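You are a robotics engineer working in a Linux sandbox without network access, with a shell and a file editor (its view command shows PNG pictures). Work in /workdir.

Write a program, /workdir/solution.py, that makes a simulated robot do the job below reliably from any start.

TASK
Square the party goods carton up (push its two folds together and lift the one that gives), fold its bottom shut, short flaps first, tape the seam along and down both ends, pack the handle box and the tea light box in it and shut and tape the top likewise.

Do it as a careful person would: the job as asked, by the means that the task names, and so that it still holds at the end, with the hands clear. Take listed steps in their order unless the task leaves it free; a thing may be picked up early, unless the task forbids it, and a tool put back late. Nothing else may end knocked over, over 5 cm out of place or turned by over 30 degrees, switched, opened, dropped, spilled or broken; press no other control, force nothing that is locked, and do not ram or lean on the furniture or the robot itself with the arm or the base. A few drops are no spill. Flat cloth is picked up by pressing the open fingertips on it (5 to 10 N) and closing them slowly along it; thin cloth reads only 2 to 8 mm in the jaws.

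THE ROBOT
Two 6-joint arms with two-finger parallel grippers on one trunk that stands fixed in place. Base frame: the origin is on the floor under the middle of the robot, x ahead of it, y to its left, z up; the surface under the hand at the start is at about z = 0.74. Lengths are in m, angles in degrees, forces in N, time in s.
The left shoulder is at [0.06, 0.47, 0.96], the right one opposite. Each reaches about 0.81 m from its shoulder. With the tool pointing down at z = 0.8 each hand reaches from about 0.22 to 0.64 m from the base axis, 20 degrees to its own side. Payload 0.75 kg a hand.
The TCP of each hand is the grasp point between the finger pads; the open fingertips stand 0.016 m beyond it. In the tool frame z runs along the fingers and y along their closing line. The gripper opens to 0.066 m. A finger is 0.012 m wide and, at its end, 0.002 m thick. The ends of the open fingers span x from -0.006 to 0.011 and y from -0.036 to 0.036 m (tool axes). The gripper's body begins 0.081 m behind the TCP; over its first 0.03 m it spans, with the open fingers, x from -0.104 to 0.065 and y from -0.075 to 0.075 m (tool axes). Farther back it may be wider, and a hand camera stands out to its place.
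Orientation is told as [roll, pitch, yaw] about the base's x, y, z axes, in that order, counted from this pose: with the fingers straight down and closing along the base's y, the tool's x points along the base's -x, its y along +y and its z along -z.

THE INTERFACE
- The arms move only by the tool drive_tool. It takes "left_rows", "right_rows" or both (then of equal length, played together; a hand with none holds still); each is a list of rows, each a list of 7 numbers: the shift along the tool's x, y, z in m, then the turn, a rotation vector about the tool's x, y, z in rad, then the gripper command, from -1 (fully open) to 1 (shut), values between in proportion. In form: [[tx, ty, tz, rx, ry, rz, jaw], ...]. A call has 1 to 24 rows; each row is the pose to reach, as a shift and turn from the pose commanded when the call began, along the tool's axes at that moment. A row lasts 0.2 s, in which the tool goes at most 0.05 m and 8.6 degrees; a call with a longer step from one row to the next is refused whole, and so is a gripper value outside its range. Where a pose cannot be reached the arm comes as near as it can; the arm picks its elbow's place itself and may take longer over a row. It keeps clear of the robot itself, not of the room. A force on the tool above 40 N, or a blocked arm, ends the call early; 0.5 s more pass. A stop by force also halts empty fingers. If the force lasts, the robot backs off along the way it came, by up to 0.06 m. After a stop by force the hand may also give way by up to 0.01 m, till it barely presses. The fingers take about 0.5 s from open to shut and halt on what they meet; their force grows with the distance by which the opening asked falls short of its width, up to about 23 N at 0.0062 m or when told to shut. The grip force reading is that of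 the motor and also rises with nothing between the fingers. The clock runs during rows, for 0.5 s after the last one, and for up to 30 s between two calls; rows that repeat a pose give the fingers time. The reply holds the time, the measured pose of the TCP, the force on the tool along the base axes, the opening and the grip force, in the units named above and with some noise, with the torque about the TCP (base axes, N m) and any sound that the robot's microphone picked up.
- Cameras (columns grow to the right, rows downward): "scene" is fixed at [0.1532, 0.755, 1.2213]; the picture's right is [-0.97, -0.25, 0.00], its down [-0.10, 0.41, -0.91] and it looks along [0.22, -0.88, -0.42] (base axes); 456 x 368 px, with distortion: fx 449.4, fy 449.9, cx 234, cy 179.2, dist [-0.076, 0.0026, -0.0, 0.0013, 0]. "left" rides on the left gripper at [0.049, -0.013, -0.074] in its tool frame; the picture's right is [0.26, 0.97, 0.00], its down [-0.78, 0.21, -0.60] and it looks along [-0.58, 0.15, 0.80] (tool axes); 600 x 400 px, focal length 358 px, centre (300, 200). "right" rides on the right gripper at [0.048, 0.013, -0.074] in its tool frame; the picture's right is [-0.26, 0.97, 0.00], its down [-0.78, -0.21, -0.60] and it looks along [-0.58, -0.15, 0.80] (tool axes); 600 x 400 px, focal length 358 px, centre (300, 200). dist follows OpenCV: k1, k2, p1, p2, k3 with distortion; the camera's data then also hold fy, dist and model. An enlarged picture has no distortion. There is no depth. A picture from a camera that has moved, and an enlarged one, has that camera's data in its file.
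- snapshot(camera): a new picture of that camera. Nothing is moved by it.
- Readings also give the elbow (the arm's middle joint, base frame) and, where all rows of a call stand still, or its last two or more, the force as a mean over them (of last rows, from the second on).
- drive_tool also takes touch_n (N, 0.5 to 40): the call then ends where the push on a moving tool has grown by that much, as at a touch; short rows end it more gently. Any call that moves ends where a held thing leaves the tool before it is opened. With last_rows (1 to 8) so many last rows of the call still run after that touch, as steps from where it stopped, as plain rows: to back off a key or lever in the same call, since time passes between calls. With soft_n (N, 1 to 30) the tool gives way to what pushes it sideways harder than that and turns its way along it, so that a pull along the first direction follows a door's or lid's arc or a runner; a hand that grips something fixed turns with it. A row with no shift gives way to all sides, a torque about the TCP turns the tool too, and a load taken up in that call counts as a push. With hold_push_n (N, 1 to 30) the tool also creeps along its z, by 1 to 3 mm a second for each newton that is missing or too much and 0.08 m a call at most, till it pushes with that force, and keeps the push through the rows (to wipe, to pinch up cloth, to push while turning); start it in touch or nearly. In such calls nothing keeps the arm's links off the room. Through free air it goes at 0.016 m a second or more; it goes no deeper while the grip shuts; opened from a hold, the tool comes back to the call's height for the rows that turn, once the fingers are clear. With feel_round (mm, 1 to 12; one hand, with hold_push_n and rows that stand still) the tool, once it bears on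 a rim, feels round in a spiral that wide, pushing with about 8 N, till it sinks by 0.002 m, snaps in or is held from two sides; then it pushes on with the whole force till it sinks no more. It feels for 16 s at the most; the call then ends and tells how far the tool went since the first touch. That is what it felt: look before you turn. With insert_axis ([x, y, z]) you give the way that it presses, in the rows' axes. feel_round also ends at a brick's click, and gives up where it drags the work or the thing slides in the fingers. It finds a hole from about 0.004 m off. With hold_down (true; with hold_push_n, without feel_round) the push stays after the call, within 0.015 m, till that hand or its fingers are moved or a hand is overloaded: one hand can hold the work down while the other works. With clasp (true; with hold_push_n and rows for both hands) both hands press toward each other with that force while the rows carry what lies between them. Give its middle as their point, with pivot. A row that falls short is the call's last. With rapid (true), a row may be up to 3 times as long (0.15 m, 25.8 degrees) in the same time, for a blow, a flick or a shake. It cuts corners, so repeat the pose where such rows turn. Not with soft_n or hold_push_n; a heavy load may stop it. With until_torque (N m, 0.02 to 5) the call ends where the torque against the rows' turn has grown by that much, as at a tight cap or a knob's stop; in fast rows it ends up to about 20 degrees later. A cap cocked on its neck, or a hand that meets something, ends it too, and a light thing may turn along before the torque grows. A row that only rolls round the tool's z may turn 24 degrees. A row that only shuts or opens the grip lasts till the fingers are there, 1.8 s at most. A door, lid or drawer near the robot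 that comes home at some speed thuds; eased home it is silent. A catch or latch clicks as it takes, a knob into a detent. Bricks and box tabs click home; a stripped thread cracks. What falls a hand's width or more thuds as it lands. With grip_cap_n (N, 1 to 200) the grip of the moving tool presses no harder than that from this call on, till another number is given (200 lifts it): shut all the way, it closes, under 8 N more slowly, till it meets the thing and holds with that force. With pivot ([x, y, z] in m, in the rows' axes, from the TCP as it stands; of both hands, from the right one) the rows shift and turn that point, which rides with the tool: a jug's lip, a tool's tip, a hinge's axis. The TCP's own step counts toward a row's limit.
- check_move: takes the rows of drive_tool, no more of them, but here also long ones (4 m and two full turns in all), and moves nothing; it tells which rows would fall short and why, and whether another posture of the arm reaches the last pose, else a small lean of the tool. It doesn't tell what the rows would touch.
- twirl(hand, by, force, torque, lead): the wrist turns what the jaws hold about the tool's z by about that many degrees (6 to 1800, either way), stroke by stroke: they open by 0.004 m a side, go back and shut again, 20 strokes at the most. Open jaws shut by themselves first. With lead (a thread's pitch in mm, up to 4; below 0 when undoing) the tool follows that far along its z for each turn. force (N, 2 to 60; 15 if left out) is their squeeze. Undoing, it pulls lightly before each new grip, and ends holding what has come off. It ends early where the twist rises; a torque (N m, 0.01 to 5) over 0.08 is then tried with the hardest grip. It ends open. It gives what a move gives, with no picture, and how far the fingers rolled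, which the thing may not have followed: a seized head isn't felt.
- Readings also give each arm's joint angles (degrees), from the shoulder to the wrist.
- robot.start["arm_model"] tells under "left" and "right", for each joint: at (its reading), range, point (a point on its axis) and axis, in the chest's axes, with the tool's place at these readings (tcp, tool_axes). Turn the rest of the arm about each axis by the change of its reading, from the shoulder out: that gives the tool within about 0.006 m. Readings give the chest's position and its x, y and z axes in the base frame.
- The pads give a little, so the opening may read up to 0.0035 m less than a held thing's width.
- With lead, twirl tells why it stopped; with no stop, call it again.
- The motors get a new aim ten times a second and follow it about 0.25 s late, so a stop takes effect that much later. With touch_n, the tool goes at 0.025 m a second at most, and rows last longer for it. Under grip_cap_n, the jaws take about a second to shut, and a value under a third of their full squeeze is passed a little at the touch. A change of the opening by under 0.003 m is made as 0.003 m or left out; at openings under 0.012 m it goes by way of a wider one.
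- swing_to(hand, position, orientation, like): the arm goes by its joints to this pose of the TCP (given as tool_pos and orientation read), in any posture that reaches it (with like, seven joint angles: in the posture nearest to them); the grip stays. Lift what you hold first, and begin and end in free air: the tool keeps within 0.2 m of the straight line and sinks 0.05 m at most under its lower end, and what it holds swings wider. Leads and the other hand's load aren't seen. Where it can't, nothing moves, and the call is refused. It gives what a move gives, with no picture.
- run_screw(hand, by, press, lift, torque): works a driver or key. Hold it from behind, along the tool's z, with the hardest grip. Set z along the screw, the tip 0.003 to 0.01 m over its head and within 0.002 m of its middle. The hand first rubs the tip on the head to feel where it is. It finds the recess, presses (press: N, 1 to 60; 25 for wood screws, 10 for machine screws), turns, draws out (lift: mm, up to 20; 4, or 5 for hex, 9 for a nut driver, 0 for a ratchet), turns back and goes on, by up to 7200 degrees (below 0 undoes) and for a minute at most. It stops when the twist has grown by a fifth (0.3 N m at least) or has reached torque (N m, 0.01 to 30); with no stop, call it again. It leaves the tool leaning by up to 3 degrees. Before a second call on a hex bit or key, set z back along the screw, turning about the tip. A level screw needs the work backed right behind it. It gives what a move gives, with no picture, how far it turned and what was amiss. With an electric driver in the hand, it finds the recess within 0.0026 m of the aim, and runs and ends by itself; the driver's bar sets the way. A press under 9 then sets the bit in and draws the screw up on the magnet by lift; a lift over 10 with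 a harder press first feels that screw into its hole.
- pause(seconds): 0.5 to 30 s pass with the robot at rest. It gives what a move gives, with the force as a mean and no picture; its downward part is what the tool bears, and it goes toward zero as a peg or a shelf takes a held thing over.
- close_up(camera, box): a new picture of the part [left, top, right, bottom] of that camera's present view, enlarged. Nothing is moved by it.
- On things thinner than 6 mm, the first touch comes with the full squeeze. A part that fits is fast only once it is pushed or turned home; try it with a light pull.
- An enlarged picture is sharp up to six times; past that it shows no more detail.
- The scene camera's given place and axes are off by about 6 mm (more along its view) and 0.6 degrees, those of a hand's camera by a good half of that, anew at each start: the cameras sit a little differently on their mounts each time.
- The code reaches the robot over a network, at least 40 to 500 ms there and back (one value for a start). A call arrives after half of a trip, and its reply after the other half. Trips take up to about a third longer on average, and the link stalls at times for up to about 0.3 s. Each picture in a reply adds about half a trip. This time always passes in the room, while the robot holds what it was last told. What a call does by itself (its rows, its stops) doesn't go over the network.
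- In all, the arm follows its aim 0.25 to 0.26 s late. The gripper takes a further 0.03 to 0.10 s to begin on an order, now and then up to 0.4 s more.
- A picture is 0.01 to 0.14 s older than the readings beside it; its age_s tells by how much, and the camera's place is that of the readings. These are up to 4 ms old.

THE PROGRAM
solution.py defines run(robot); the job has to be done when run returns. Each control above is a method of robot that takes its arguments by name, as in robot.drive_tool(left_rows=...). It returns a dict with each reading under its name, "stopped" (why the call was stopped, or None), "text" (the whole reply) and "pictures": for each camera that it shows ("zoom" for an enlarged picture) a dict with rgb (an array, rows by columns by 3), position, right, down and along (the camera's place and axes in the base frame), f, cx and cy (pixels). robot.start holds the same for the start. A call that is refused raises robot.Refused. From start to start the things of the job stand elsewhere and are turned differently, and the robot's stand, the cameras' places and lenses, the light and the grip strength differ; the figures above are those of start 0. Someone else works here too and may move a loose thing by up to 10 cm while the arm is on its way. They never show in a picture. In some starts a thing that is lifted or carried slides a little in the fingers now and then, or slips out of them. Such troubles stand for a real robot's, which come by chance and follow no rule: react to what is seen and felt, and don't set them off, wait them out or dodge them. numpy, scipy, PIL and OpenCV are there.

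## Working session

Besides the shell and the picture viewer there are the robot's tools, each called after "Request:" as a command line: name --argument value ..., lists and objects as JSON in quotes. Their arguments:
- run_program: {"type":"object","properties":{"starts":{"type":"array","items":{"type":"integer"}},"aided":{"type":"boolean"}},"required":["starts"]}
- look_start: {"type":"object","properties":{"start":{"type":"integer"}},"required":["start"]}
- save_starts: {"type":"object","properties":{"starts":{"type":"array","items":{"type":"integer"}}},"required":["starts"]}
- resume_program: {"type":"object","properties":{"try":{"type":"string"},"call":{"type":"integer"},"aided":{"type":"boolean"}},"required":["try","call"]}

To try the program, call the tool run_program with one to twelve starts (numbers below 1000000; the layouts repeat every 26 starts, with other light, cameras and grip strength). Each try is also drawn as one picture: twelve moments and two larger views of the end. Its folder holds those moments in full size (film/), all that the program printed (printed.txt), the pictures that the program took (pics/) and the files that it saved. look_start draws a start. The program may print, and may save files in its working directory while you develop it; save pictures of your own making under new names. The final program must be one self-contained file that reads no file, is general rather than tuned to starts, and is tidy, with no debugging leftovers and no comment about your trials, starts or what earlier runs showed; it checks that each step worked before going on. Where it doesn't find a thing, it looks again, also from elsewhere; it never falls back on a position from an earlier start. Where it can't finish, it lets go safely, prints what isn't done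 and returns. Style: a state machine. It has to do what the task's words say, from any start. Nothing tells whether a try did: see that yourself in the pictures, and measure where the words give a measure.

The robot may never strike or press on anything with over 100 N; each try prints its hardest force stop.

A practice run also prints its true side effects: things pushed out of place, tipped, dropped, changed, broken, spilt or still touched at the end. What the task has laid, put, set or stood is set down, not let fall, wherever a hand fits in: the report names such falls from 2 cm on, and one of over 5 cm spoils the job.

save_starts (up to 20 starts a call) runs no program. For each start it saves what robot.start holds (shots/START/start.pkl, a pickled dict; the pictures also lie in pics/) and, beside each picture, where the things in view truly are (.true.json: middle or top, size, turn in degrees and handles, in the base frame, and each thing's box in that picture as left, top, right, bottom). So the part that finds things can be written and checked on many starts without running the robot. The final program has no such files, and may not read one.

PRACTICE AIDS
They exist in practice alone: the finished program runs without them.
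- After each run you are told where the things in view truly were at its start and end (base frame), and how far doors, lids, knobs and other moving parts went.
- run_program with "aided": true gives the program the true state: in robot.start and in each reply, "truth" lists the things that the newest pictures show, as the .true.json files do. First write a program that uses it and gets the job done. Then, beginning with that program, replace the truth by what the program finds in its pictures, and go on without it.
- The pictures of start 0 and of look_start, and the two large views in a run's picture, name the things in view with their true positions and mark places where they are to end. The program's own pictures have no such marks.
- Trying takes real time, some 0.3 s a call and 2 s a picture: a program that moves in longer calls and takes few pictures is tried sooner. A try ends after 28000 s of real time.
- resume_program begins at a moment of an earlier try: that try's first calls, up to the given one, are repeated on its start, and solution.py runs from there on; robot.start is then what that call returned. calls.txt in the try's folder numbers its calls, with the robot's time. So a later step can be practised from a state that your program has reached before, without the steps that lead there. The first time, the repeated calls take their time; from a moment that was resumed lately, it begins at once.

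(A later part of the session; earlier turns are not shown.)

```bash
cd /workdir && cat src/e_gun.py
```

```text
# ---------------------------------------------------------------------------- handling the tape gun

GUN_NOSE = 0.235
ROLLER_IN_HAND = vec(0.088, 0.036, 0.21)
NEAR_LEAN = 57
LEFT_HAND_AT, LAST_START = -0.041, -0.076
LOOSE_GRIP, LIGHT_GRIP = 5, 10


def hanging(yaw, tilt=10, skew=25):
    """The hand over the middle of the table, with the gun hanging from it as if it had been picked up at yaw."""
    return Pose(vec(0.42, -0.50, 1.08), leaning(yaw - 90, tilt, -90) @ rot_y(-skew), SHUT)


LEAST_YAW, TAPING_YAW = 17, 257
SKEWED = hanging(TAPING_YAW, 20, 32)
RAISED = SKEWED._replace(p=vec(0.39, -0.39, 1.21))
OPEN_TABLE = vec(0.42, -0.52, 0)


def leaning_in(point, axes, rise, jaw):
    """A hand at point, drawn back by rise; far out it leans toward the open table, for its reach and the walls."""
    inward = (OPEN_TABLE - point) * (1, 1, 0)
    tilt = np.interp(np.linalg.norm(inward), (0.15, 0.33), (0, 28))
    axes = turned(math.radians(tilt) * np.cross(UP, unit(inward))) @ axes
    return Pose(point + 0.018 * abs(axes[2, 1]) * UP - rise * axes[:, 2], axes, jaw)


def in_the_open(home, yaw):
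    """A place for the gun where it can turn all the way round."""
    return Place(OPEN_TABLE[0], float(np.clip(home.y, -0.55, -0.47)), yaw)


def holds_gun(arms):
    return 0.018 < arms.width("right") < 0.03


def check_gun(arms):
    if not holds_gun(arms):
        raise Dropped("the tape gun is not in the hand")


class GunWork:
    """The moves that the right hand makes with the tape gun."""

    def __init__(self, arms, eyes):
        self.arms, self.eyes = arms, eyes
        self.lying = None

    @staticmethod
    def on_arc(gun, angle, rise=0.0, jaw=SHUT, roll=180):
        """The hand at the handle of the gun, tipped up by angle about its nose and turned if the wrist needs it."""
        handle = gun.point(*GUN_GRIP)
        yaw = max(gun.yaw, azimuth_of(handle - SHOULDER["right"]) + 9)
        along = GUN_NOSE * (1 - cosd(angle)) - GUN_GRIP[2] * sind(angle)
        z = GUN_NOSE * sind(angle) + GUN_GRIP[2] * cosd(angle)
        return Pose(Place(*handle[:2], yaw).point(along, 0, TABLE + z + rise), leaning(yaw + 180, angle / 3, roll), jaw)

    def upright(self, gun, rise, jaw=OPEN):
        return self.on_arc(gun, 0, rise, jaw)

    @staticmethod
    def sliding_grasp(gun):
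        """The way for the hand to take a lying gun's handle close to the roll, wherever it is."""
        for roll in (0, 180):
            def grasp(place, rise, jaw=OPEN, roll=roll):
                point = place.point(-0.1, GUN_GRIP[1], TABLE + GUN_GRIP[2])
                return leaning_in(point, leaning(place.yaw + 180, 0, roll), rise, jaw)

            if within_reach("right", *(grasp(gun._replace(yaw=gun.yaw + doubt), rise)
                                       for doubt in (-8, 8) for rise in (0, 0.16))):
                return grasp
        raise Trouble("the tape gun is out of reach")

    def hover(self, gun, side, grasp):
        """Looks at the lying gun from just over its handle; returns where it lies and the correction of the aim."""
        arms = self.arms
        arms.swing(right=grasp(gun, 0.16))
        for _ in range(4):
            arms.move(right=grasp(gun, 0.09))
            trim = arms.settle(right=grasp(gun, 0.09))["right"]
            before, gun = gun, self.eyes.gun_below(gun, side)
            if before.distance(gun) < 0.015:
                break
        return gun, trim

    def grip_handle(self, gun, trim, grasp):
        arms = self.arms
        arms.move(right=[shifted(grasp(gun, rise), trim) for rise in (0.05, 0.002)], step=0.015)
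        arms.grip("right", SHUT, hold=6, grip_cap_n=LOOSE_GRIP)
        check_gun(arms)

    def take(self, gun, trim):
        """Lifts the handle, so that the gun swings down in the loose grip, and then the whole gun."""
        arms = self.arms
        self.grip_handle(gun, trim, self.upright)
        self.lying = gun
        arms.move(right=[shifted(self.on_arc(gun, angle, 0.006), trim) for angle in range(5, 51, 5)],
                  step=0.015, hold=0)
        arms.grip("right", SHUT, grip_cap_n=200)
        arms.move(right=shifted(self.on_arc(gun, 60, 0.07), vec(-0.03, 0, 0)), step=0.02, turn=4)
        check_gun(arms)

    def put_back(self, gun, roller=ROLLER_IN_HAND, steep=58, roll=180):
        """Sets the gun's nose on the table and lowers the handle; roller tells how far it hangs out of the hand."""
        arms = self.arms
        slide = np.clip(math.hypot(roller[0], roller[2]) - (GUN_ROLLER - GUN_GRIP)[0], -0.03, 0.03)
        gun = Place(*gun.point(-slide)[:2], gun.yaw)
        arms.move(right=shifted(self.on_arc(gun, steep, 0.07, roll=roll), vec(-0.03, 0, 0)), step=0.025, turn=5)
        check_gun(arms)
        arms.move(right=self.on_arc(gun, steep, roll=roll), step=0.015, hold=0)
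        arms.move(right=[self.on_arc(gun, angle, 0.002 if angle else -0.002, roll=roll)
                         for angle in np.linspace(steep, 0, 10)[1:]], step=0.015, hold=2, grip_cap_n=LIGHT_GRIP)
        self.let_go()

    def let_go(self):
        self.arms.grip("right", OPEN, grip_cap_n=200)
        self.lying, hand = None, self.arms.command["right"]
        self.arms.move(right=drawn_in("right", shifted(hand, -0.14 * hand.R[:, 2])), step=0.025)

    def lay_down(self):
        """Lays a gun that the hand has just lifted where it was taken."""
        lying, self.lying = self.lying, None
        if lying and holds_gun(self.arms):
            self.put_back(lying)

    def slide(self, gun, trim, grasp, goal):
        """Slides the lying gun toward goal by its handle, as far as the wrist allows; it turns in the open."""
        goal = goal._replace(yaw=gun.yaw + wrap(goal.yaw - gun.yaw))
        stops = [gun, *[in_the_open(goal, end.yaw) for end in (gun, goal) if abs(goal.yaw - gun.yaw) > 30], goal]
        path = [shifted(grasp(gun, 0.002, SHUT), trim)]
        for (start, end), share in itertools.product(zip(stops, stops[1:]), np.linspace(0, 1, 13)[1:]):
            pose = shifted(grasp(start.toward(end, share), 0.002, SHUT), trim / 2)
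            if len(path) > 1 and not within_reach("right", path[-1], pose):
                break
            path.append(pose)
        self.grip_handle(gun, trim, grasp)
        self.arms.grip("right", SHUT, grip_cap_n=200)
        self.arms.move(right=path, step=0.012, turn=4)
        self.let_go()

    def tip_over(self, gun):
        """Pushes a gun that stands on its edge at the top of its roll, so that it comes to lie with the hub up."""
        for roll in (90, -90):
            path = [leaning_in(gun.point(0.01, across, TABLE + 0.1), leaning(gun.yaw, 0, roll), rise, OPEN)
                    for across, rise in ((0.085, 0.14), (0.085, 0), (-0.035, 0), (0.02, 0.14))]
            if within_reach("right", *path):
                self.arms.swing(right=path[0])
                self.arms.move(right=path[1:], step=0.012)
                return
        raise Trouble("the tape gun is out of reach")

    def turn_over(self, gun, trim):
        """Lifts a gun that lies with its hub down and lays it down the other way."""
        self.take(gun, trim)
        self.put_back(gun._replace(yaw=gun.yaw % 360 - 180), steep=74, roll=0)

    def turn(self, start, end):
        """Turns the gun between two yaws while it hangs plumb, so that its weight stays steady in the fingers."""
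        yaws = np.linspace(max(start, LEAST_YAW), max(end, LEAST_YAW), 2 + int(abs(end - start) / 20))
        self.arms.move(right=[hanging(yaw) for yaw in yaws], step=0.025, turn=5)

    def carry_out(self, gun):
        """Takes the gun toward the carton and lets it swing plumb under the skewed hand."""
        self.turn(gun.yaw, TAPING_YAW)
        self.arms.move(right=SKEWED, turn=5)
        self.arms.grip("right", SHUT, hold=4, grip_cap_n=LIGHT_GRIP)
        self.arms.grip("right", SHUT, grip_cap_n=200)
        self.arms.move(right=RAISED, step=0.025)

    def carry_back(self, gun):
        if self.arms.pose("right").p[1] > SKEWED.p[1] + 0.05:
            self.arms.move(right=RAISED, step=0.025, turn=5)
        self.turn(TAPING_YAW, gun.yaw)


class Taping:
    """One run of the held gun up the far wall, along the seam and down the near wall.

    A stage is the roller's aim along the seam, its height over the top, and the lean of the gun toward the near end.
    The tape is heard to rip off its roll as it sticks, some three times on the way over a wall.
    """

    def __init__(self, arms, eyes, carton, end, rips):
        self.arms, self.eyes, self.carton, self.end, self.rips = arms, eyes, carton, end, rips
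        self.roller, self.trim, self.drift = ROLLER_IN_HAND, np.zeros(3), np.zeros(2)
        self.along = self.first = self.depth = self.wall_at = self.edge_at = 0.0
        self.part, self.misses = "far", 0

    def pose(self, along, z, lean):
        """The hand's pose that has the gun hanging in the seam's plane at a stage."""
        skew = math.degrees(math.atan2(self.roller[0], self.roller[2]))
        offset = math.degrees(math.asin(unit(self.roller)[1]))
        aim = self.carton.point(*(vec(along, 0, TOP[self.end] + z) + self.trim))
        for more in range(16):
            axes = leaning(self.carton.yaw, lean + offset + more, -90) @ rot_y(-skew)
            pose = Pose(aim - axes @ self.roller, axes, SHUT)
            if stretch("right", pose) < 0.596:
                break
        return pose

    def read(self):
        """Where the arm's readings put the roller, in the carton's frame."""
        hand = self.arms.pose("right")
        return self.carton.local(hand.p + hand.R @ self.roller - TOP[self.end] * UP)

    def where(self):
        return self.read()[:2] + self.drift

    def go(self, along, z, lean):
        """Goes to a stage and returns the torque that pries the gun up."""
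        self.arms.move(right=self.pose(along, z, lean), step=0.01)
        self.rips[self.part] += "rip" in self.arms.listen()
        check_gun(self.arms)
        return self.arms.torque("right") @ heading(self.carton.yaw + 90)

    def line_up(self):
        """Brings the roller over the far end of the seam and measures where it is in the hand."""
        arms, hover = self.arms, vec(-0.165, 0, 0.032)
        arms.move(right=self.pose(-0.15, 0.06, 25), step=0.025, turn=5)
        for swing in (0, 12, -12, 0, 24, -24):
            arms.move(right=self.pose(hover[0], hover[2], 15), step=0.015, hold=2)
            check_gun(arms)
            hand, lag, before = arms.pose("right"), hover + self.trim - self.read(), self.roller
            try:
                seen = self.eyes.roller(self.carton, self.end, self.roller)
            except Unseen:
                self.roller, self.trim = rot_y(swing) @ ROLLER_IN_HAND, 0.01 * UP
                continue
            self.roller, self.trim = (seen - hand.p) @ hand.R, lag * (0.5, 1, 0.5)
            change = hand.R @ (self.roller - before) @ rot_z(self.carton.yaw)
            if np.linalg.norm(change / (0.025, 0.012, 0.018)) < 1:
                self.roller = 0.7 * self.roller + 0.3 * before
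                return
        raise Trouble("the roller is not found over the seam")

    def watch(self, find):
        """Learns from the left hand's picture how far the roller has drifted from the readings."""
        try:
            seen = find(self.carton, self.end, self.where()[0])
        except Unseen:
            self.misses += 1
            if self.misses > 2:
                raise
            return
        self.drift, self.misses = self.drift + np.clip(seen - self.where(), (-0.012, -0.03), (0.012, 0.03)), 0
        if abs(self.drift[1]) > 0.05:
            raise Trouble("the gun has slipped in the hand")

    def wall(self, part, roll):
        """Rolls over a wall, and again to either side till the tape was heard to stick there."""
        self.part = part
        for shift in (0, 0.011, -0.011, 0.022, -0.022):
            roll(shift)
            if self.rips[part] >= 3 or (self.rips[part] == 2 and shift < 0):
                break

    def up_far_wall(self, shift):
        """Rolls up the wall and on till the roller is felt to pass its edge, which tells the top's height.

        Down the wall the gun has to hang plumb, or its plate is in the way. The wrist has play, so the
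        roller only presses once the hand aims well into the carton, and then the arm gives sideways.
        """
        wall = -HALF_LENGTH - ROLLER_RADIUS

        def on_wall(carton, end, along):
            return vec(along, self.eyes.roller_ahead(carton, end, wall)[1])

        self.go(wall - 0.03, 0.025, 11)
        self.go(wall - 0.02, -0.054, 3)
        self.watch(self.eyes.roller_ahead)
        free, self.along = self.trim[1] + shift - self.where()[1], wall + 0.034
        self.trim[1] = free - 0.013
        for z, lean in ((-0.054, -5), (-0.038, -3), (-0.022, 0), (-0.009, 3)):
            for _ in range(4):
                torque = self.go(self.along, z, lean)
                self.watch(on_wall)
                off = self.where()[1] - shift
                self.trim[1] -= np.clip(0.8 * off, -0.012, 0.012)
                self.along = min(self.along + np.clip(0.012 * (0.95 - torque), -0.008, 0.008), wall + 0.08)
                if torque > 0.55 and abs(off) < 0.008:
                    break
        self.wall_at = self.read()[0]
        for z in np.arange(0.001, 0.052, 0.007):
            if self.go(self.along, z, 6 + 200 * z) < 0.1 and self.along - self.read()[0] < 0.012:
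                self.trim[1], self.edge_at = free - shift, self.read()[2]
                return
        raise Trouble("the roller does not pass the far wall's edge")

    def over_far_edge(self):
        """Tapes the first of the seam, as far as the left hand leaves room."""
        self.part, self.depth = "top", 0.004
        self.trim[2] += np.clip(0.6 * (self.edge_at - ROLLER_RADIUS - 0.001), -0.008, 0.008)
        self.first = float(np.clip(self.wall_at + 0.005, -0.115, LAST_START))
        self.go(self.first, ROLLER_RADIUS + 0.008, 12)
        self.watch(self.eyes.roller_ahead)
        self.set_down(self.first)
        self.roll_till(lambda: self.along >= LEFT_HAND_AT, self.eyes.roller_ahead, LEFT_HAND_AT)
        self.drift[0] = -0.022

    def on_top(self):
        lean = float(np.interp(self.along, (-0.08, -0.04, 0.1), (17, 19, NEAR_LEAN)))
        return self.along, np.interp(lean, (19, 40, NEAR_LEAN), (-0.008, -0.024, -0.027)) - self.depth, lean

    def set_down(self, along):
        """Lifts the roller, which does not shift sideways while it presses, and sets it down on the seam."""
        self.along, off = along, self.where()[1]
        lean = self.on_top()[2]
        self.go(along, ROLLER_RADIUS + 0.01, lean)
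        self.trim[1] -= off
        self.go(along, ROLLER_RADIUS + 0.008, lean)
        self.go(along + 0.016, ROLLER_RADIUS - 0.008, lean)
        self.along += 0.03

    def roll_till(self, arrived, find=None, limit=0.2):
        """Rolls along the top, with the torque showing a firm press and the roller on the seam."""
        for _ in range(24):
            self.along = min(self.along, limit)
            stage = self.on_top()
            torque = self.go(*stage)
            self.depth += np.clip(0.012 * (0.6 + 0.006 * stage[2] - torque), -0.006, 0.006)
            self.depth = float(np.clip(self.depth, -0.006, 0.03))
            if find:
                self.watch(find)
            lag, _, lift = self.read() - vec(self.along, 0, stage[1])
            if lag < -0.036 or (torque > 0.45 and lift < 0.008 and self.along < -0.05):
                self.first = min(self.first + 0.012, LAST_START)
                self.set_down(min(max(self.first, self.along - 0.03), limit - 0.03))
            elif abs(self.where()[1]) > 0.01:
                self.set_down(max(self.first, self.along - 0.05))
            else:
                self.trim[1] -= 0.5 * self.where()[1]
                if torque > 0.25 and arrived():
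                    return
                self.along += 0.017 * (torque > 0.25)
        raise Trouble("the roller does not get along the seam")

    def roll_to(self, goal, find=None):
        self.along += 0.017
        self.roll_till(lambda: self.where()[0] > goal, find)

    def off_near_edge(self):
        """Rolls on till the gun drops off the near edge, which draws the tape down the wall."""
        for _ in range(10):
            self.along += 0.008
            if self.go(*self.on_top()) < -0.1:
                return
        raise Trouble("the roller does not come to the carton's near edge")

    def up_near_wall(self, shift):
        """Presses the tape on low down, gently so that the carton stays, and rolls up and off the wall."""
        self.go(self.along, -0.02, NEAR_LEAN)
        self.trim[1] -= self.where()[1] - 0.008 - shift
        for along in self.along - np.arange(0.014, 0.1, 0.007):
            self.go(along, -0.02, NEAR_LEAN)
            if self.read()[0] - along > 0.011:
                break
        else:
            raise Trouble("the roller does not meet the near wall")
        wall = self.read()[0]
        for z in (-0.02, -0.034, *np.arange(-0.016, 0.05, 0.012)):
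            torque = self.go(wall - 0.021, z, NEAR_LEAN)
            if z > 0 and (self.rips["near"] >= 3 or torque > -0.7):
                break
        self.along = wall + 0.03
        self.go(self.along, z, NEAR_LEAN)

    def cut(self):
        """Draws the gun away till the tape breaks on its blade."""
        self.go(0.19, 0.07, 46)
        self.arms.move(right=self.pose(0.05, 0.1, 36), step=0.025, turn=5)

    def withdraw(self):
        """Takes the gun off the carton from wherever it is."""
        hand, (along, _, z) = self.arms.pose("right", SHUT), self.read()
        aside = shifted(hand, (z < 0.01) * math.copysign(0.03, along) * heading(self.carton.yaw))
        path = [drawn_in("right", pose) for pose in (aside, shifted(aside, max(0, 0.07 - z) * UP))]
        path = [pose for pose in path if posture("right", pose) is not None]
        self.arms.move(right=path + [RAISED], step=0.015, turn=5)
```

```bash
cd /workdir && cat src/f_job.py
```

```text
# ---------------------------------------------------------------------------- the job

WORK = {"bottom": Place(0.395, -0.045, 90), "top": Place(0.365, -0.045, 90)}
TAPING = {"bottom": Place(0.365, -0.125, 167), "top": Place(0.39, -0.11, 167)}
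TURNED_OVER = Place(0.365, -0.125, 177)
MOST_PAST = vec(0.015, 0.015, 8)
GUN_AREA, BLANK_AREA, BOX_AREA = vec(0.47, -0.61, TABLE), vec(0.40, -0.22, TABLE), vec(0.45, 0.14, TABLE)
FALLING_AREAS = ((vec(0.5, -0.3, TABLE), 100), (vec(0.6, -0.62, TABLE), -125), (vec(0.33, -0.55, TABLE), -125))
LOOKS = ((0, 0.56, vec(0, 0, 0)), (25, 0.6, vec(-0.02, 0.05, 0)), (-25, 0.52, vec(0.04, -0.05, 0)))
OPENINGS = (0.020, 0.0165, 0.0235)
STEPS = ("square the carton up", "fold the bottom shut", "tape the bottom", "pack the handle box",
         "pack the tea light box", "fold the top shut", "tape the top", "put the tape gun back")
MOST_VISITS, MOST_TROUBLES, MOST_PASSES, MOST_FETCHES = 18, 12, 4, 10


class Job:
    """The state machine. Each state returns the name of the next one, or None at the end."""

    def __init__(self, robot):
        self.arms = Arms(robot)
        self.eyes = Eyes(self.arms)
        self.work = CartonWork(self.arms)
        self.box_work = BoxWork(self.arms, self.eyes)
        self.gun_work = GunWork(self.arms, self.eyes)
        self.taping = None
        self.end = "bottom"
        self.carton = self.gun = self.gun_home = self.blank_goal = None
        self.gun_side, self.gun_fell, self.after_gun = HUB_UP, False, "take_gun"
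        self.boxes, self.parked, self.steered = {}, set(), {}
        self.done, self.visits, self.bends = set(), Counter(), Counter()
        self.rips = {end: Counter() for end in RIM}
        self.state = self.failed = "survey"

    def run(self):
        while self.state:
            self.step()
        missing = [step for step in STEPS if step not in self.done]
        print("Not done: " + "; ".join(missing) if missing else "The carton is packed, shut and taped.")

    def step(self):
        state = self.state
        self.visits[self.end, state] += 1
        if self.visited(state) > (MOST_TROUBLES if state == "recover" else MOST_VISITS):
            self.state = "give_up"
            return
        try:
            self.state = getattr(self, state)()
        except Trouble as trouble:
            print(f"{state}: {trouble}")
            self.failed = self.failed if state == "recover" else state
            self.state = None if state == "give_up" else "recover"

    def visited(self, state):
        return self.visits[self.end, state]

    def to_pack(self):
        return [name for name in BOX_SIZES if "pack the " + name not in self.done]

    # ------------------------------------------------------------------------ looking

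    def see(self, target, find, hands=HANDS, azimuth=100):
        """Turns the hands' cameras on target and calls find; where that fails, looks from elsewhere."""
        for turn, distance, shift in LOOKS:
            self.arms.swing(**{hand: viewpoint(hand, target + shift, azimuth + turn, distance) for hand in hands})
            try:
                return find()
            except Unseen as unseen:
                last = unseen
        raise last

    def see_gun(self):
        """Looks where the gun should be. A fallen one is looked for all about, and then looked at squarely."""
        def look(target, azimuth):
            self.gun, self.gun_side = self.see(target, lambda: self.eyes.gun(self.gun_fell), ("right",), azimuth)

        target = self.gun.point(-0.03, z=TABLE) if self.gun else GUN_AREA
        for target, azimuth in [(target, -125), *FALLING_AREAS * self.gun_fell]:
            with contextlib.suppress(Unseen):
                look(target, azimuth)
                break
        else:
            self.gun_fell = True
            raise Unseen("the tape gun is not seen")
        if self.gun_fell and np.linalg.norm(self.gun.point(z=TABLE) - target) > 0.1:
            with contextlib.suppress(Unseen):
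                look(self.gun.point(-0.03, z=TABLE), -125 if self.gun.y < -0.38 else 100)
        return self.gun

    def see_box(self, name):
        self.boxes.update(self.see(self.boxes[name].point(z=TABLE),
                                   lambda: self.eyes.boxes([name], ("left", "scene")), ("left",)))
        return self.boxes[name]

    def see_lying(self):
        target = self.carton.point(-0.05, z=TABLE + 0.04) if self.carton else BLANK_AREA
        self.carton, opening = self.see(target, lambda: self.eyes.lying(flat=not self.visited("square_up")))
        return opening

    def see_standing(self, *stages, hands=HANDS):
        seen = self.see(self.carton.point(z=RIM[self.end] - 0.06),
                        lambda: self.eyes.standing(self.carton, self.end, stages, hands + ("scene",)), hands)
        self.carton = seen.place
        return seen

    # ------------------------------------------------------------------------ making ready

    def survey(self):
        self.gun_home = self.see_gun()
        self.blank_goal = Place(0.39, max(-0.09, self.gun.y + 0.503), 90)
        return "make_room"

    def make_room(self):
        """Moves each box that lies in the way, or where it cannot be taken for packing, to the left."""
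        self.boxes = self.see(BOX_AREA, lambda: self.eyes.boxes(BOX_SIZES))
        for name in sorted(self.boxes, key=lambda name: self.boxes[name].x):
            room = self.outline(name)[:, 1].min() - self.blank_goal.y
            least, doubt = (0.235, 0) if name in self.parked else (0.26, DOUBT)
            if room < least or not packing_grasp(name, self.boxes[name], doubt):
                self.park(name)
                return "make_room"
        return "place_blank"

    def outline(self, name):
        return self.boxes[name].corners(*BOX_SIZES[name][:2])

    def park(self, name):
        place, others = self.boxes[name], [self.outline(other) for other in self.to_pack() if other != name]
        slots = [Place(x, self.blank_goal.y + y, 0) for y in (0.305, 0.345, 0.385)
                 for x in (0.365, 0.55, 0.34, 0.58, 0.61, 0.46)]
        slots = [slot._replace(yaw=turn) for slot in slots for turn in (0, 180) if packing_grasp(name, slot, DOUBT)
                 and all(gap_between(slot.corners(*BOX_SIZES[name][:2]), other) > 0.03 for other in others)]
        for grasp, doubt in PARKING_GRASPS:
            level = grasp._replace(roll=0, skew=0)
            if can_grasp(name, place, grasp, doubt):
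                for slot in (slot for slot in slots if can_grasp(name, slot, level)):
                    print("park", name, place, grasp, slot)  # DEV
                    self.box_work.pick(name, place, grasp)
                    self.box_work.put(slot, level)
                    self.boxes[name] = slot
                    self.parked.add(name)
                    return
        raise Trouble(f"the {name} cannot be moved out of the way")

    def place_blank(self):
        """Slides the flat carton to where both hands reach its folds."""
        goal = self.blank_goal
        if self.see_lying() > 45:
            return "stand_up"
        if self.carton.distance(goal) < 0.02 and abs(self.carton.yaw - goal.yaw) < 7:
            return "square_up"
        if self.work.drag(self.carton, goal, {"left": 0.07, "right": -0.2}):
            self.carton = goal
            return "place_blank"
        nearer = Place(min(self.carton.x, goal.x), goal.y, self.carton.yaw)
        if self.work.drag(self.carton, nearer, {"right": BLANK_MIDDLE}):
            self.carton = nearer
            return "place_blank"
        raise Trouble("the flat carton is out of reach")

    # ------------------------------------------------------------------------ shaping the carton

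    def square_up(self):
        self.work.raise_fold(self.carton, OPENINGS[(self.visited("square_up") - 1) % len(OPENINGS)])
        return "stand_up"

    def stand_up(self):
        """Rolls the opened carton off its side, so that it stands with its bottom up."""
        opening = self.see_lying()
        if opening < 45:
            return "place_blank"
        self.done.add("square the carton up")
        middle = Place(*self.carton.point(-HALF_WIDTH * cosd(opening))[:2], self.carton.yaw)
        self.work.roll(middle, WORK["bottom"], STAND_UP)
        self.carton = WORK["bottom"]
        return "check_standing"

    def check_standing(self):
        stands = self.see(self.carton.point(z=TABLE + 0.1), lambda: self.eyes.stands(self.carton))
        return "break_short_flaps" if stands else "stand_up"

    def break_creases(self, flaps, goal):
        """Bends a pair of flaps in and notes whether they were felt to give."""
        fresh = not self.bends[self.end, flaps.wall] and self.visits[self.end, "missed"] < 2
        self.visits[self.end, "missed"] += fresh
        gave = self.work.break_creases(flaps, self.carton, goal, RIM[self.end], fresh)
        self.visits[self.end, "missed"] = 0
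        self.bends[self.end, flaps.wall] += 2 if gave else 1
        self.carton = goal

    def broken(self, flaps, angle):
        """Whether flaps that are seen to lean in by angle are past their first resistance."""
        return self.bends[self.end, flaps.wall] >= (2 if angle > 10 else 4)

    def break_short_flaps(self):
        """Gets the carton square, to where both hands work on it, and its short flaps past their first resistance."""
        seen = self.see_standing(UPRIGHT, *[BROKEN] * (self.visited("break_short_flaps") > 1))
        if self.broken(SHORT_FLAPS, seen.short_flaps[1]):
            return "crease_short_flaps"
        self.break_creases(SHORT_FLAPS, WORK[self.end])
        return "break_short_flaps"

    def crease_short_flaps(self):
        self.work.crease_short_flaps(self.carton, RIM[self.end])
        self.bends[self.end, "down"] += 1
        return "check_short_flaps"

    def check_short_flaps(self):
        """The short flaps have to be seen to stay down, or to have been felt twice against their walls."""
        self.carton, down = self.see(self.carton.point(z=RIM[self.end] - 0.06),
                                     lambda: self.eyes.short_flaps(self.carton, self.end))
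        return "turn_for_taping" if self.bends[self.end, "down"] >= (1 if down else 2) else "crease_short_flaps"

    def steer_to(self, goal, seen, within):
        """Takes the carton to goal, by a long flap while these stand up; tells whether it was there already.

        The hands truly lie a little off their readings, so each further go aims past the goal by what the last missed.
        """
        aim, goes = self.steered.pop(goal, (goal, 0))
        miss, within = vec(*goal) - seen.place, within * (1 + 0.15 * goes)
        if math.hypot(*miss[:2]) < within and abs(miss[2]) < 400 * within:
            return True
        if goes:
            aim = Place(*(vec(*goal) + np.clip(vec(*aim) - goal + 0.7 * miss, -MOST_PAST, MOST_PAST)))
        if self.bends[self.end, LONG_FLAPS.wall]:
            self.work.roll(seen.place, aim, CARRY_LEVEL[self.end])
        else:
            self.work.steer(seen.place, aim, RIM[self.end])
        self.carton, self.steered[goal] = aim, (aim, goes + 1)
        return False

    def turn_for_taping(self):
        """Turns the seam's line toward the robot and takes the long flaps past their first resistance."""
        bends = self.bends[self.end, LONG_FLAPS.wall]
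        seen = self.see_standing(CREASED, *[AJAR, SPRUNG] * (bends > 0), *[CLOSED] * bool(self.rips[self.end]))
        self.bends[self.end, LONG_FLAPS.wall] = max(bends, int(max(seen.long_flaps) > 22))
        if not self.steer_to(TAPING[self.end], seen, 0.04 if self.rips[self.end] else 0.025):
            return "turn_for_taping"
        if self.broken(LONG_FLAPS, min(seen.long_flaps)):
            return "fold_long_flaps"
        self.break_creases(LONG_FLAPS, TAPING[self.end])
        return "turn_for_taping"

    def fold_long_flaps(self):
        self.work.shut_long_flaps(self.carton, RIM[self.end])
        self.see_standing(CLOSED, SPRUNG, hands=("right",))
        if not self.eyes.seam_closed(self.carton, self.end):
            raise Trouble("a long flap has escaped the hand")
        self.done.add(f"fold the {self.end} shut")
        return "take_gun"

    # ------------------------------------------------------------------------ taping

    def take_gun(self):
        """The gun's home is where it was found, or where someone else has since moved it."""
        work, self.after_gun = self.gun_work, "take_gun"
        self.see_gun()
        if self.gun_side != HUB_UP:
            raise Trouble("the tape gun does not lie with its hub up")
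        self.gun, trim = work.hover(self.gun, HUB_UP, work.upright)
        if not self.gun_fell and (self.taping is None or self.gun.distance(self.gun_home) > 0.05):
            self.gun_home = self.gun
        self.done.discard("put the tape gun back")
        self.taping = Taping(self.arms, self.eyes, self.carton, self.end, self.rips[self.end])
        work.take(self.gun, trim)
        work.carry_out(self.gun)
        work.lying, self.after_gun = None, "check_tape"
        return "tape_far_end"

    def tape_far_end(self):
        """Tapes up the far wall and on to the seam, till the tape holds the flaps for the left hand."""
        taping = self.taping
        taping.line_up()
        taping.wall("far", taping.up_far_wall)
        taping.over_far_edge()
        if not taping.rips["top"]:
            raise Trouble("the tape has not stuck on the seam")
        return "tape_seam"

    def tape_seam(self):
        self.work.lift_left()
        self.work.watch_from_left(self.carton, TOP[self.end])
        self.taping.watch(self.eyes.roller_on_top)
        self.taping.roll_to(0.025, self.eyes.roller_on_top)
        self.work.steady(self.carton, TOP[self.end])
        self.taping.roll_to(0.085)
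        return "tape_near_end"

    def tape_near_end(self):
        self.taping.off_near_edge()
        self.taping.wall("near", self.taping.up_near_wall)
        self.taping.cut()
        self.work.lift_left()
        return "return_gun"

    def return_gun(self):
        self.gun_work.carry_back(self.gun_home)
        self.gun_work.put_back(self.gun_home, self.taping.roller)
        self.gun = self.gun_home
        return "check_gun_home"

    def gun_at(self, place):
        return self.gun.distance(place) < 0.03 and abs(wrap(self.gun.yaw - place.yaw)) < 15

    def check_gun_home(self):
        if self.visited("fetch_gun") >= MOST_FETCHES:
            return self.after_gun
        self.see_gun()
        if self.gun_side != HUB_UP or not self.gun_at(self.gun_home):
            return "fetch_gun"
        return "gun_is_home"

    def fetch_gun(self):
        """Makes one move toward getting the gun home. The look from afar is rough, so it looks from close by first."""
        work, side = self.gun_work, self.gun_side
        if side == ON_EDGE:
            work.tip_over(self.gun)
            return "check_gun_home"
        goal = self.gun_home if side == HUB_UP else in_the_open(self.gun_home, self.gun_home.yaw + 180)
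        if side == HUB_DOWN and self.gun.distance(goal) < 0.06 and abs(wrap(self.gun.yaw - goal.yaw)) < 40:
            work.turn_over(*work.hover(self.gun._replace(yaw=self.gun.yaw % 360), side, work.upright))
            return "check_gun_home"
        grasp = work.sliding_grasp(self.gun)
        self.gun, trim = work.hover(self.gun, side, grasp)
        if side == HUB_UP and self.gun_at(goal):
            self.arms.retreat(("right",))
            return "gun_is_home"
        work.slide(self.gun, trim, grasp, goal)
        self.gun = goal
        return "check_gun_home"

    def gun_is_home(self):
        self.done.add("put the tape gun back")
        self.gun_fell = False
        return self.after_gun

    def check_tape(self):
        """The flaps have to lie flat, the seam has to look taped, and the tape must have been heard on both walls."""
        rips, flat = self.rips[self.end], min(self.see_standing(CLOSED, SPRUNG).long_flaps) > 70
        print("rips", dict(rips))  # DEV
        if min(rips["far"], rips["near"]) >= 2:
            self.work.watch_from_left(self.carton, TOP[self.end])
            with contextlib.suppress(Unseen):
                if self.eyes.bare_seam(self.carton, self.end) < 0.008:
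                    self.done.add(f"tape the {self.end}")
                    flat = True
        if not flat:
            self.done.discard(f"fold the {self.end} shut")
        if f"tape the {self.end}" not in self.done and self.visited("check_tape") < MOST_PASSES:
            return "turn_for_taping"
        return "turn_over" if flat and self.end == "bottom" else None

    # ------------------------------------------------------------------------ packing

    def turn_over(self):
        self.work.roll(self.see_standing(CLOSED, SPRUNG).place, TURNED_OVER, TURN_OVER)
        self.carton, self.end = TURNED_OVER, "top"
        return "turn_back"

    def turn_back(self):
        return "pack" if self.steer_to(WORK["top"], self.see_standing(UPRIGHT), 0.015) else "turn_back"

    def pack(self):
        name = self.to_pack()[0]
        carton, place = self.see_standing(UPRIGHT).place, self.see_box(name)
        self.visits[self.end, name] += 1
        grasp = packing_grasp(name, place, DOUBT) or (self.visited(name) < 3 and packing_grasp(name, place))
        if not grasp:
            self.park(name)
            self.visits[self.end, name] = 0
            return "pack"
        self.box_work.pick(name, place, grasp)
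        self.box_work.pack(carton, PACKING_LEAN if len(self.to_pack()) == 2 else -PACKING_LEAN)
        return "check_packed"

    def check_packed(self):
        name = self.to_pack()[0]
        self.box_work.look_into(self.carton)
        if self.eyes.packed(name, self.carton):
            self.done.add("pack the " + name)
        return "pack" if self.to_pack() else "break_short_flaps"

    # ------------------------------------------------------------------------ when something goes wrong

    def free_hands(self):
        """Sets down what the hands hold, but for a gun that is already over the carton, and lifts them clear.

        The left hand stays on the flaps while the right one is still to take the gun.
        """
        self.box_work.set_down()
        self.gun_work.lay_down()
        if self.failed not in GUN_STATES or not holds_gun(self.arms):
            waiting = self.failed in FETCHING_STATES and self.after_gun == "take_gun"
            self.arms.retreat(("right",) if waiting else HANDS)
        elif self.failed != "return_gun":
            self.taping.withdraw()
            self.arms.retreat(("left",))

    def recover(self):
        """Frees the hands and names the state that takes the failed one up again."""
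        self.free_hands()
        if self.failed in GUN_STATES and holds_gun(self.arms):
            return "return_gun"
        if self.failed in GUN_STATES + FETCHING_STATES:
            self.gun_fell = True
            return "check_gun_home"
        return RESUMING.get(self.failed, self.failed)

    def give_up(self):
        with contextlib.suppress(Trouble):
            self.free_hands()
        if self.failed in GUN_STATES and holds_gun(self.arms):
            self.return_gun()
        self.arms.retreat()
        return None


GUN_STATES = ("tape_far_end", "tape_seam", "tape_near_end", "return_gun")
FETCHING_STATES = ("take_gun", "check_gun_home", "fetch_gun")
RESUMING = {"square_up": "place_blank", "stand_up": "check_standing", "crease_short_flaps": "check_short_flaps",
            "fold_long_flaps": "turn_for_taping", "pack": "check_packed"}


def run(robot):
    Job(robot).run()
```

```bash
cd /workdir && sed -n 1,330p src/b_eyes.py
```

```text
# ---------------------------------------------------------------------------- pictures

# Each colour as (log red/green, log blue/green) from grey, and how far it spreads along and across that.
COLOURS = {"mat": ((-0.25, -0.24), 0.10, 0.08), "card": ((0.22, -0.38), 0.11, 0.08),
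           "tape": ((0.42, -0.88), 0.2, 0.1), "orange": ((0.74, -0.85), 0.3, 0.11),
           "purple": ((0.38, 0.62), 0.25, 0.12), "blue": ((-0.5, 0.38), 0.22, 0.12),
           "grey": ((0.03, -0.01), 0.09, 0.08)}


def colour_shares(rgb):
    """How much each pixel looks like each colour, with grey split into "light" and "dark", as on the robot."""
    level = np.log(cv2.GaussianBlur(rgb.astype(np.float32), (0, 0), 0.7) + 4)
    chroma = level[..., [0, 2]] - level[..., [1]]
    greys = chroma[(np.linalg.norm(chroma, axis=2) < 0.16) & (level[..., 1] > 3.2)]
    chroma = chroma - (np.median(greys, axis=0) if len(greys) > 500 else 0)
    fits = {}
    for name, (centre, along, across) in COLOURS.items():
        a, b = unit(centre)
        offset = (chroma - centre) @ np.array([[a / along, -b / across], [b / along, a / across]])
        fits[name] = (1 + (offset ** 2).sum(axis=2) / 4) ** -4
    total = sum(fits.values()) / np.clip((level.max(axis=2) - 2.6) / 0.5, 1e-6, 1)
    shares = {name: (fit / total).astype(np.float32) for name, fit in fits.items()}
    grey, light = shares.pop("grey"), np.clip((level[..., 1] - 4.65) / 0.3, 0, 1)
    return dict(shares, light=grey * light, dark=grey * (1 - light))


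class View:
    """A picture with its camera. A hand's camera is truly turned by some degrees about that hand."""

    def __init__(self, picture, hand_position=None):
        self.position = vec(*picture["position"])
        self.axes = np.array([picture[axis] for axis in ("right", "down", "along")], float).T
        self.focal = vec(picture["f"], picture.get("fy", picture["f"]))
        self.centre = vec(picture["cx"], picture["cy"]) - 0.5
        self.rgb = np.ascontiguousarray(picture["rgb"])
        if picture.get("dist") is not None:
            matrix = np.block([[np.diag(self.focal), self.centre[:, None]], [UP]])
            self.rgb = cv2.undistort(self.rgb, matrix, vec(*picture["dist"]))
        self.on_hand = hand_position is not None
        self.pivot = hand_position if self.on_hand else self.position
        turn, shift = (math.radians(3), 0.005) if self.on_hand else (math.radians(0.45), 0.005)
        self.slack = vec(turn, turn, turn, shift, shift, shift, 0.6)
        self.shares = colour_shares(self.rgb)
        self.clear = np.ones(self.rgb.shape[:2], np.float32)

    def camera(self, correction=None):
        """The camera's place and axes; a correction holds a turn, a shift and the swelling of outlines."""
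        if correction is None:
            return self.position, self.axes
        turn = turned(correction[:3])
        return self.pivot + turn @ (self.position - self.pivot) + correction[3:6], turn @ self.axes

    def pinned(self, correction, shift):
        """This view with its camera corrected, and then free only to shift by about so much."""
        view = copy.copy(self)
        view.position, view.axes = self.camera(correction)
        view.on_hand, view.slack = False, vec(1e-4, 1e-4, 1e-4, shift, shift, shift, 0.5)
        return view

    def carried(self, seen, carton):
        """This view with its camera moved so that the carton, seen at one place, comes to lie at its own."""
        view = copy.copy(self)
        view.position, view.axes = carton.point(*seen.local(self.position)), rot_z(carton.yaw - seen.yaw) @ self.axes
        return view

    def project(self, points, correction=None):
        position, axes = self.camera(correction)
        local = (points - position) @ axes
        depth = local[..., 2:]
        return np.where(depth > 0.02, local[..., :2] / np.maximum(depth, 0.02), 9) * self.focal + self.centre

    def rays(self, pixels, correction=None):
        position, axes = self.camera(correction)
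        flat = (pixels - self.centre) / self.focal
        return position, np.concatenate([flat, np.ones_like(flat[..., :1])], axis=-1) @ axes.T

    def covers(self, faces, pixels, correction):
        """Which of the pixels show one of the faces."""
        position, rays = self.rays(pixels, correction)
        normals = np.cross(faces[:, 1], faces[:, 2])
        duals = np.linalg.inv(np.stack([faces[:, 1], faces[:, 2], normals], axis=-1))
        start, step = np.einsum("fij,fj->fi", duals, position - faces[:, 0]), np.einsum("fij,nj->nfi", duals, rays)
        depth = -start[:, 2] / np.where(np.abs(step[..., 2]) > 1e-9, step[..., 2], 1e-9)
        inside = np.abs(start[:, :2] + depth[..., None] * step[..., :2] - 0.5).max(axis=2) <= 0.5
        return (inside & (depth > 0)).any(axis=1)

    def without(self, faces):
        """This view with the faces blanked, so that they speak neither for a thing nor against it."""
        view, (height, width) = copy.copy(self), self.clear.shape
        rest = ~self.covers(faces, np.mgrid[:width, :height].T.reshape(-1, 2), None).reshape(height, width)
        view.shares = {name: share * rest for name, share in self.shares.items()}
        return view

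    def evidence(self, colours):
        """How much each pixel speaks for a thing, by the weights in colours; other colours speak against it."""
        others = sum(share for name, share in self.shares.items() if name not in colours)
        return (sum(weight * self.shares[name] for name, weight in colours.items())
                - cv2.morphologyEx(others, cv2.MORPH_OPEN, np.ones((5, 5))))


def sample(image, pixels):
    """The image's values at the pixels, with 0 outside it."""
    return ndimage.map_coordinates(image, [pixels[..., 1], pixels[..., 0]], order=1, cval=0.0)


# ---------------------------------------------------------------------------- models of the things

# A model gives, for its own measures, a thing's faces in its own frame: each as a corner and two edges.
Model = namedtuple("Model", "faces colours")


def cuboid(low, high):
    low, edges = vec(*low), np.diag(vec(*high) - vec(*low))
    return [(low + far * edges[i], edges[i - 1], edges[i - 2]) for i in range(3) for far in (0, 1)]


def drum(x, y, radius, low, high):
    rim = [vec(x, y, high) + radius * heading(angle) for angle in range(0, 361, 30)]
    return ([(a, b - a, (low - high) * UP) for a, b in zip(rim, rim[1:])]
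            + [(rim[i], rim[i + 1] - rim[i], rim[i + 7] - rim[i]) for i in range(6)])


def box_model(name):
    length, width, height = BOX_SIZES[name]
    faces = cuboid((-length / 2, -width / 2, TABLE), (length / 2, width / 2, TABLE + height))
    return Model(lambda: faces, {BOX_COLOURS[name]: 1, "dark": 0.3, "light": -0.5, "tape": 0})


def finger_faces(length):
    """The ends of the open fingers, in the tool's frame."""
    return [(vec(-0.0016, side * 0.033, 0.016), vec(0.0102, 0, 0), length * vec(x, side * y, -1))
            for side in (-1, 1) for x, y in ((0.208, 0.423), (0.3, 0), (-0.171, 0))]


def tape_faces():
    """The gun's tape, from the roll to round the roller."""
    low = GUN_ROLLER[2] - TAPE_WIDTH / 2
    route = [vec(0.047, 0.025, low)] + [vec(*GUN_ROLLER[:2], low) + ROLLER_RADIUS * heading(angle)
                                        for angle in range(-150, 31, 45)]
    return [(a, b - a, TAPE_WIDTH * UP) for a, b in zip(route, route[1:])]


def moved(faces, origin, axes):
    faces = np.array(faces) @ axes.T
    faces[:, 0] += origin
    return faces


HUB_UP, ON_EDGE, HUB_DOWN = range(3)


def gun_faces(side):
    """The gun as it is laid out, standing on its roll and the end of its handle, or turned over about its handle."""
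    faces = drum(0, 0, 0.0535, 0.005, 0.053) + cuboid((-0.188, -0.0365, 0.013), (-0.062, -0.0165, 0.045)) + tape_faces()
    if round(side) == ON_EDGE:
        axes = rot_y(-21) @ rot_x(-90)
        return moved(faces, (TABLE + 0.0535) * UP - axes @ (GUN_GRIP[2] * UP), axes)
    axes = rot_x(90 * round(side))
    return moved(faces, TABLE * UP + GUN_GRIP - axes @ GUN_GRIP, axes)


def tube_faces(opening):
    """The carton on its front wall, opened by an angle; flat, it is the blank."""
    corner, length = vec(0.1225, -FLAP - WALL / 2, TABLE + 0.002), vec(0, 2 * FLAP + WALL, 0)
    long, short = vec(-0.245, 0, 0), vec(-0.173 * cosd(opening), 0, 0.173 * sind(opening) + 0.003)
    return [(corner, long, length), (corner, short, length), (corner + short, long, length),
            (corner + long, short, length)]


def standing_faces(end, skew, left, right, near, far):
    """The standing carton, out of square by skew, with its upper flaps folded in by these angles."""
    along, across = vec(HALF_LENGTH - 0.001, 0, 0), (HALF_WIDTH - 0.001) * heading(90 + skew)
    corners = [a * along + b * across for a, b in ((1, -1), (1, 1), (-1, 1), (-1, -1), (1, -1))]
    faces = [(corners[0] + TABLE * UP, -2 * along, 2 * across)] if end == "top" else []
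    for a, b, angle, lift in zip(corners, corners[1:], (left, near, right, far), (0, BOARD) * 2):
        hinge, inward = a + (RIM[end] + lift) * UP, np.cross(UP, unit(b - a))
        faces += [(hinge, b - a, (TABLE - hinge[2]) * UP),
                  (hinge, b - a, FLAP * (cosd(angle) * UP + sind(angle) * inward))]
    return faces


GUN_MODEL = Model(gun_faces, dict(blue=1, tape=1, orange=1, card=0, dark=0))
FALLEN_GUN = Model(gun_faces, dict(blue=1, tape=1, orange=1, card=0.4, dark=0))
GUN_SLACK = (0.03, 0.03, 12, 1e-6)
CARD = dict(card=1, tape=1, orange=0, dark=0)


def placed(model, values):
    """The model's faces in the base frame; values holds x, y, yaw and the model's own measures."""
    return moved(model.faces(*values[3:]), vec(*values[:2], 0), rot_z(values[2]))


def spots(faces, index, shares):
    return faces[index, 0] + np.einsum("ni,nij->nj", shares, faces[index, 1:])


# ---------------------------------------------------------------------------- fitting models to pictures

Fit = namedtuple("Fit", "values spread support edges corrections")


def search(model, views, xs, ys, yaws, measures=((),)):
    """Of all these places and measures, those at which most of the model falls on its colours.

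    A hand's camera is allowed to see the model somewhat off, as far as it may be turned.
    """
    step, middle = xs[1] - xs[0], vec(xs.mean(), ys.mean(), TABLE)
    maps, allowances = [], []
    for view in views:
        distance = np.linalg.norm(middle - view.position)
        maps.append(cv2.GaussianBlur(view.evidence(model.colours), (0, 0),
                                     0.3 * step * view.focal[0] / distance))
        offsets = np.mgrid[-6:7, -6:7] * step / (view.slack[0] * distance + view.slack[3])
        allowances.append(-0.03 * (offsets ** 2).sum(axis=0))
    shifts = np.stack(np.meshgrid(xs, ys, [0], indexing="ij"), axis=-1)
    random, best = np.random.default_rng(0), (-np.inf, None)
    for own in measures:
        faces = np.array(model.faces(*own))
        ends = np.cumsum(np.linalg.norm(np.cross(faces[:, 1], faces[:, 2]), axis=1))
        points = spots(faces, np.searchsorted(ends, np.linspace(0, ends[-1], 200)), random.beta(0.7, 0.7, (200, 2)))
        for yaw in yaws:
            cloud = shifts + points @ rot_z(yaw).T
            scores = sum(ndimage.grey_dilation(sample(image, view.project(cloud)).mean(axis=2), structure=allowance)
                         for view, image, allowance in zip(views, maps, allowances))
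            if scores.max() > best[0]:
                best = scores.max(), vec(*shifts.reshape(-1, 3)[scores.argmax(), :2], yaw, *own)
    return best[1]


def aim(view, faces, evidence):
    """The correction that turns a hand's camera so that the faces fall on their colours."""
    if not view.on_hand:
        return np.zeros(7)
    cell, span = 4, 11
    coarse = cv2.resize(evidence, None, fx=1 / cell, fy=1 / cell, interpolation=cv2.INTER_AREA)
    rows, columns = np.mgrid[-span:coarse.shape[0] + span, -span:coarse.shape[1] + span]
    pixels = np.stack([columns, rows], axis=-1).reshape(-1, 2) * cell + (cell - 1) / 2
    mask = view.covers(faces, pixels, None).reshape(rows.shape).astype(np.float32)
    scores = cv2.matchTemplate(mask, coarse, cv2.TM_CCORR) / (mask.sum() + 20)
    offsets = np.mgrid[span:-span - 1:-1, span:-span - 1:-1] * cell
    down, right = offsets.reshape(2, -1)[:, (scores - 0.15 * (offsets ** 2).sum(axis=0) / (span * cell) ** 2).argmax()]
    return np.concatenate([view.axes @ vec(down, -right, 0) / view.focal[0], np.zeros(4)])


def edge_spots(faces, spacing):
    """Points along all the faces' edges: the face, the shares of its two edges, and which edge it follows."""
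    found = [(index, np.roll((share, far), edge), edge) for index, face in enumerate(faces) for edge in (0, 1)
             for count in [math.ceil(np.linalg.norm(face[1 + edge]) / spacing)]
             for share in (np.arange(count) + 0.5) / count for far in (0, 1)]
    return [np.array(column) for column in zip(*found)]


def find_outline(view, evidence, faces, edges, correction, reach):
    """Follows the model's outline and looks across it, reach pixels each way, for where the colours end.

    Returns the points on the outline, their outward normals, how far out the colours end, and whether
    that was seen sharply. Where the thing is hidden, only a bound is known, and the offset is what breaks it.
    """
    index, shares, edge = edges
    points = spots(faces, index, shares)
    pixels = view.project(points, correction)
    tangents = view.project(points + 0.01 * faces[index, 1 + edge], correction) - pixels
    normals = tangents[:, ::-1] * (1, -1) / (np.linalg.norm(tangents, axis=1, keepdims=True) + 1e-9)
    side = (view.covers(faces, pixels - 1.5 * normals, correction).astype(int)
            - view.covers(faces, pixels + 1.5 * normals, correction))
    keep = np.flatnonzero((side != 0) & np.all((pixels > 2) & (pixels < vec(*evidence.shape[::-1]) - 3), axis=1))
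    normals = normals[keep] * side[keep, None]
    steps = np.linspace(-reach, reach, 41)
    profiles = sample(evidence, pixels[keep, None] + (steps[:, None] + correction[6]) * normals[:, None])
    sums = (np.cumsum(profiles, axis=1) - profiles / 2) * (steps[1] - steps[0])
    near_best = sums >= sums.max(axis=1, keepdims=True) - 0.35
    inner, outer = steps[near_best.argmax(axis=1)], steps[40 - near_best[:, ::-1].argmax(axis=1)]
    sharp = (outer - inner < 3.5) & (inner > -reach) & (outer < reach)
    return keep, normals, np.where(sharp, (inner + outer) / 2, np.clip(0, inner, outer)), sharp


def fit(model, views, start, slack, reaches=(24, 24, 16, 12, 8, 8, 6, 6, 6)):
    """Moves the model, and the cameras within their slack, till its outline lies on that in the views."""
    maps = [view.evidence(model.colours) for view in views]
    faces = placed(model, start)
    edges = edge_spots(faces, np.ptp(faces[:, 0], axis=0).max() / 35)
    count = len(start)
    slacks = np.concatenate([slack] + [view.slack for view in views])
    expected = np.concatenate([start, np.zeros(7 * len(views))])
    state = np.concatenate([start] + [aim(view, faces, image) for view, image in zip(views, maps)])
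    for reach in reaches:
        faces = placed(model, state[:count])
        nudged = [placed(model, state[:count] + 0.01 * nudge) for nudge in np.diag(slack)]
        normal, pull, agreeing, telling = np.eye(len(state)), (expected - state) / slacks, [], []
        for number, (view, image) in enumerate(zip(views, maps)):
            own = slice(count + 7 * number, count + 7 * number + 7)
            scale = max(1, 0.3 / np.linalg.norm(faces[:, 0].mean(axis=0) - view.position))
            keep, normals, offsets, sharp = find_outline(view, image, faces, edges, state[own], reach * scale)
            normals, offsets = normals / scale, offsets / scale
            index, shares = edges[0][keep], edges[1][keep]
            points = spots(faces, index, shares)
            tried = ([view.project(spots(other, index, shares), state[own]) for other in nudged]
                     + [view.project(points, state[own] + 0.01 * nudge) for nudge in np.diag(view.slack)])
            slopes = ((np.array(tried) - view.project(points, state[own])) * normals).sum(axis=2).T / 0.01
            slopes[:, -1] = view.slack[-1]
            rows = np.zeros((len(keep), len(state)))
            rows[:, :count], rows[:, own] = slopes[:, :count], slopes[:, count:]
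            used = sharp | (offsets != 0)
            trust = np.clip(1 - (offsets / (0.8 * reach)) ** 2, 0, 1) ** 2
            weights = used * trust * 12 / reach / (10 + used.sum() / 15)
            normal += rows.T @ (weights[:, None] * rows)
            pull += rows.T @ (weights * offsets)
            agreeing.append(np.sum(sharp & (np.abs(offsets) < 2.5)))
            telling.append(np.sum(sharp | (np.abs(offsets) >= 2.5)))
        state = state + slacks * np.linalg.solve(normal, pull)
    spread = slack * np.sqrt(np.diag(np.linalg.inv(normal))[:count])
    return Fit(state[:count], spread, sum(agreeing) / (sum(telling) + 5), agreeing, state[count:].reshape(-1, 7))


def around(value, span, step):
    return value + step * np.arange(-round(span / step), round(span / step) + 1)


ALONGS, ACROSSES = around(0, 0.12, 0.001), around(0, 0.075, 0.0005)
CELL_AREA = 0.001 * 0.0005


def from_above(view, image, carton, z):
    """The part of the image that shows the carton's top, in rows along the seam and columns across it."""
    grid = np.stack(np.meshgrid(ALONGS, ACROSSES, [z], indexing="ij"), axis=-1)[:, :, 0]
    return sample(image, view.project(carton.point() + grid @ rot_z(carton.yaw).T))
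```

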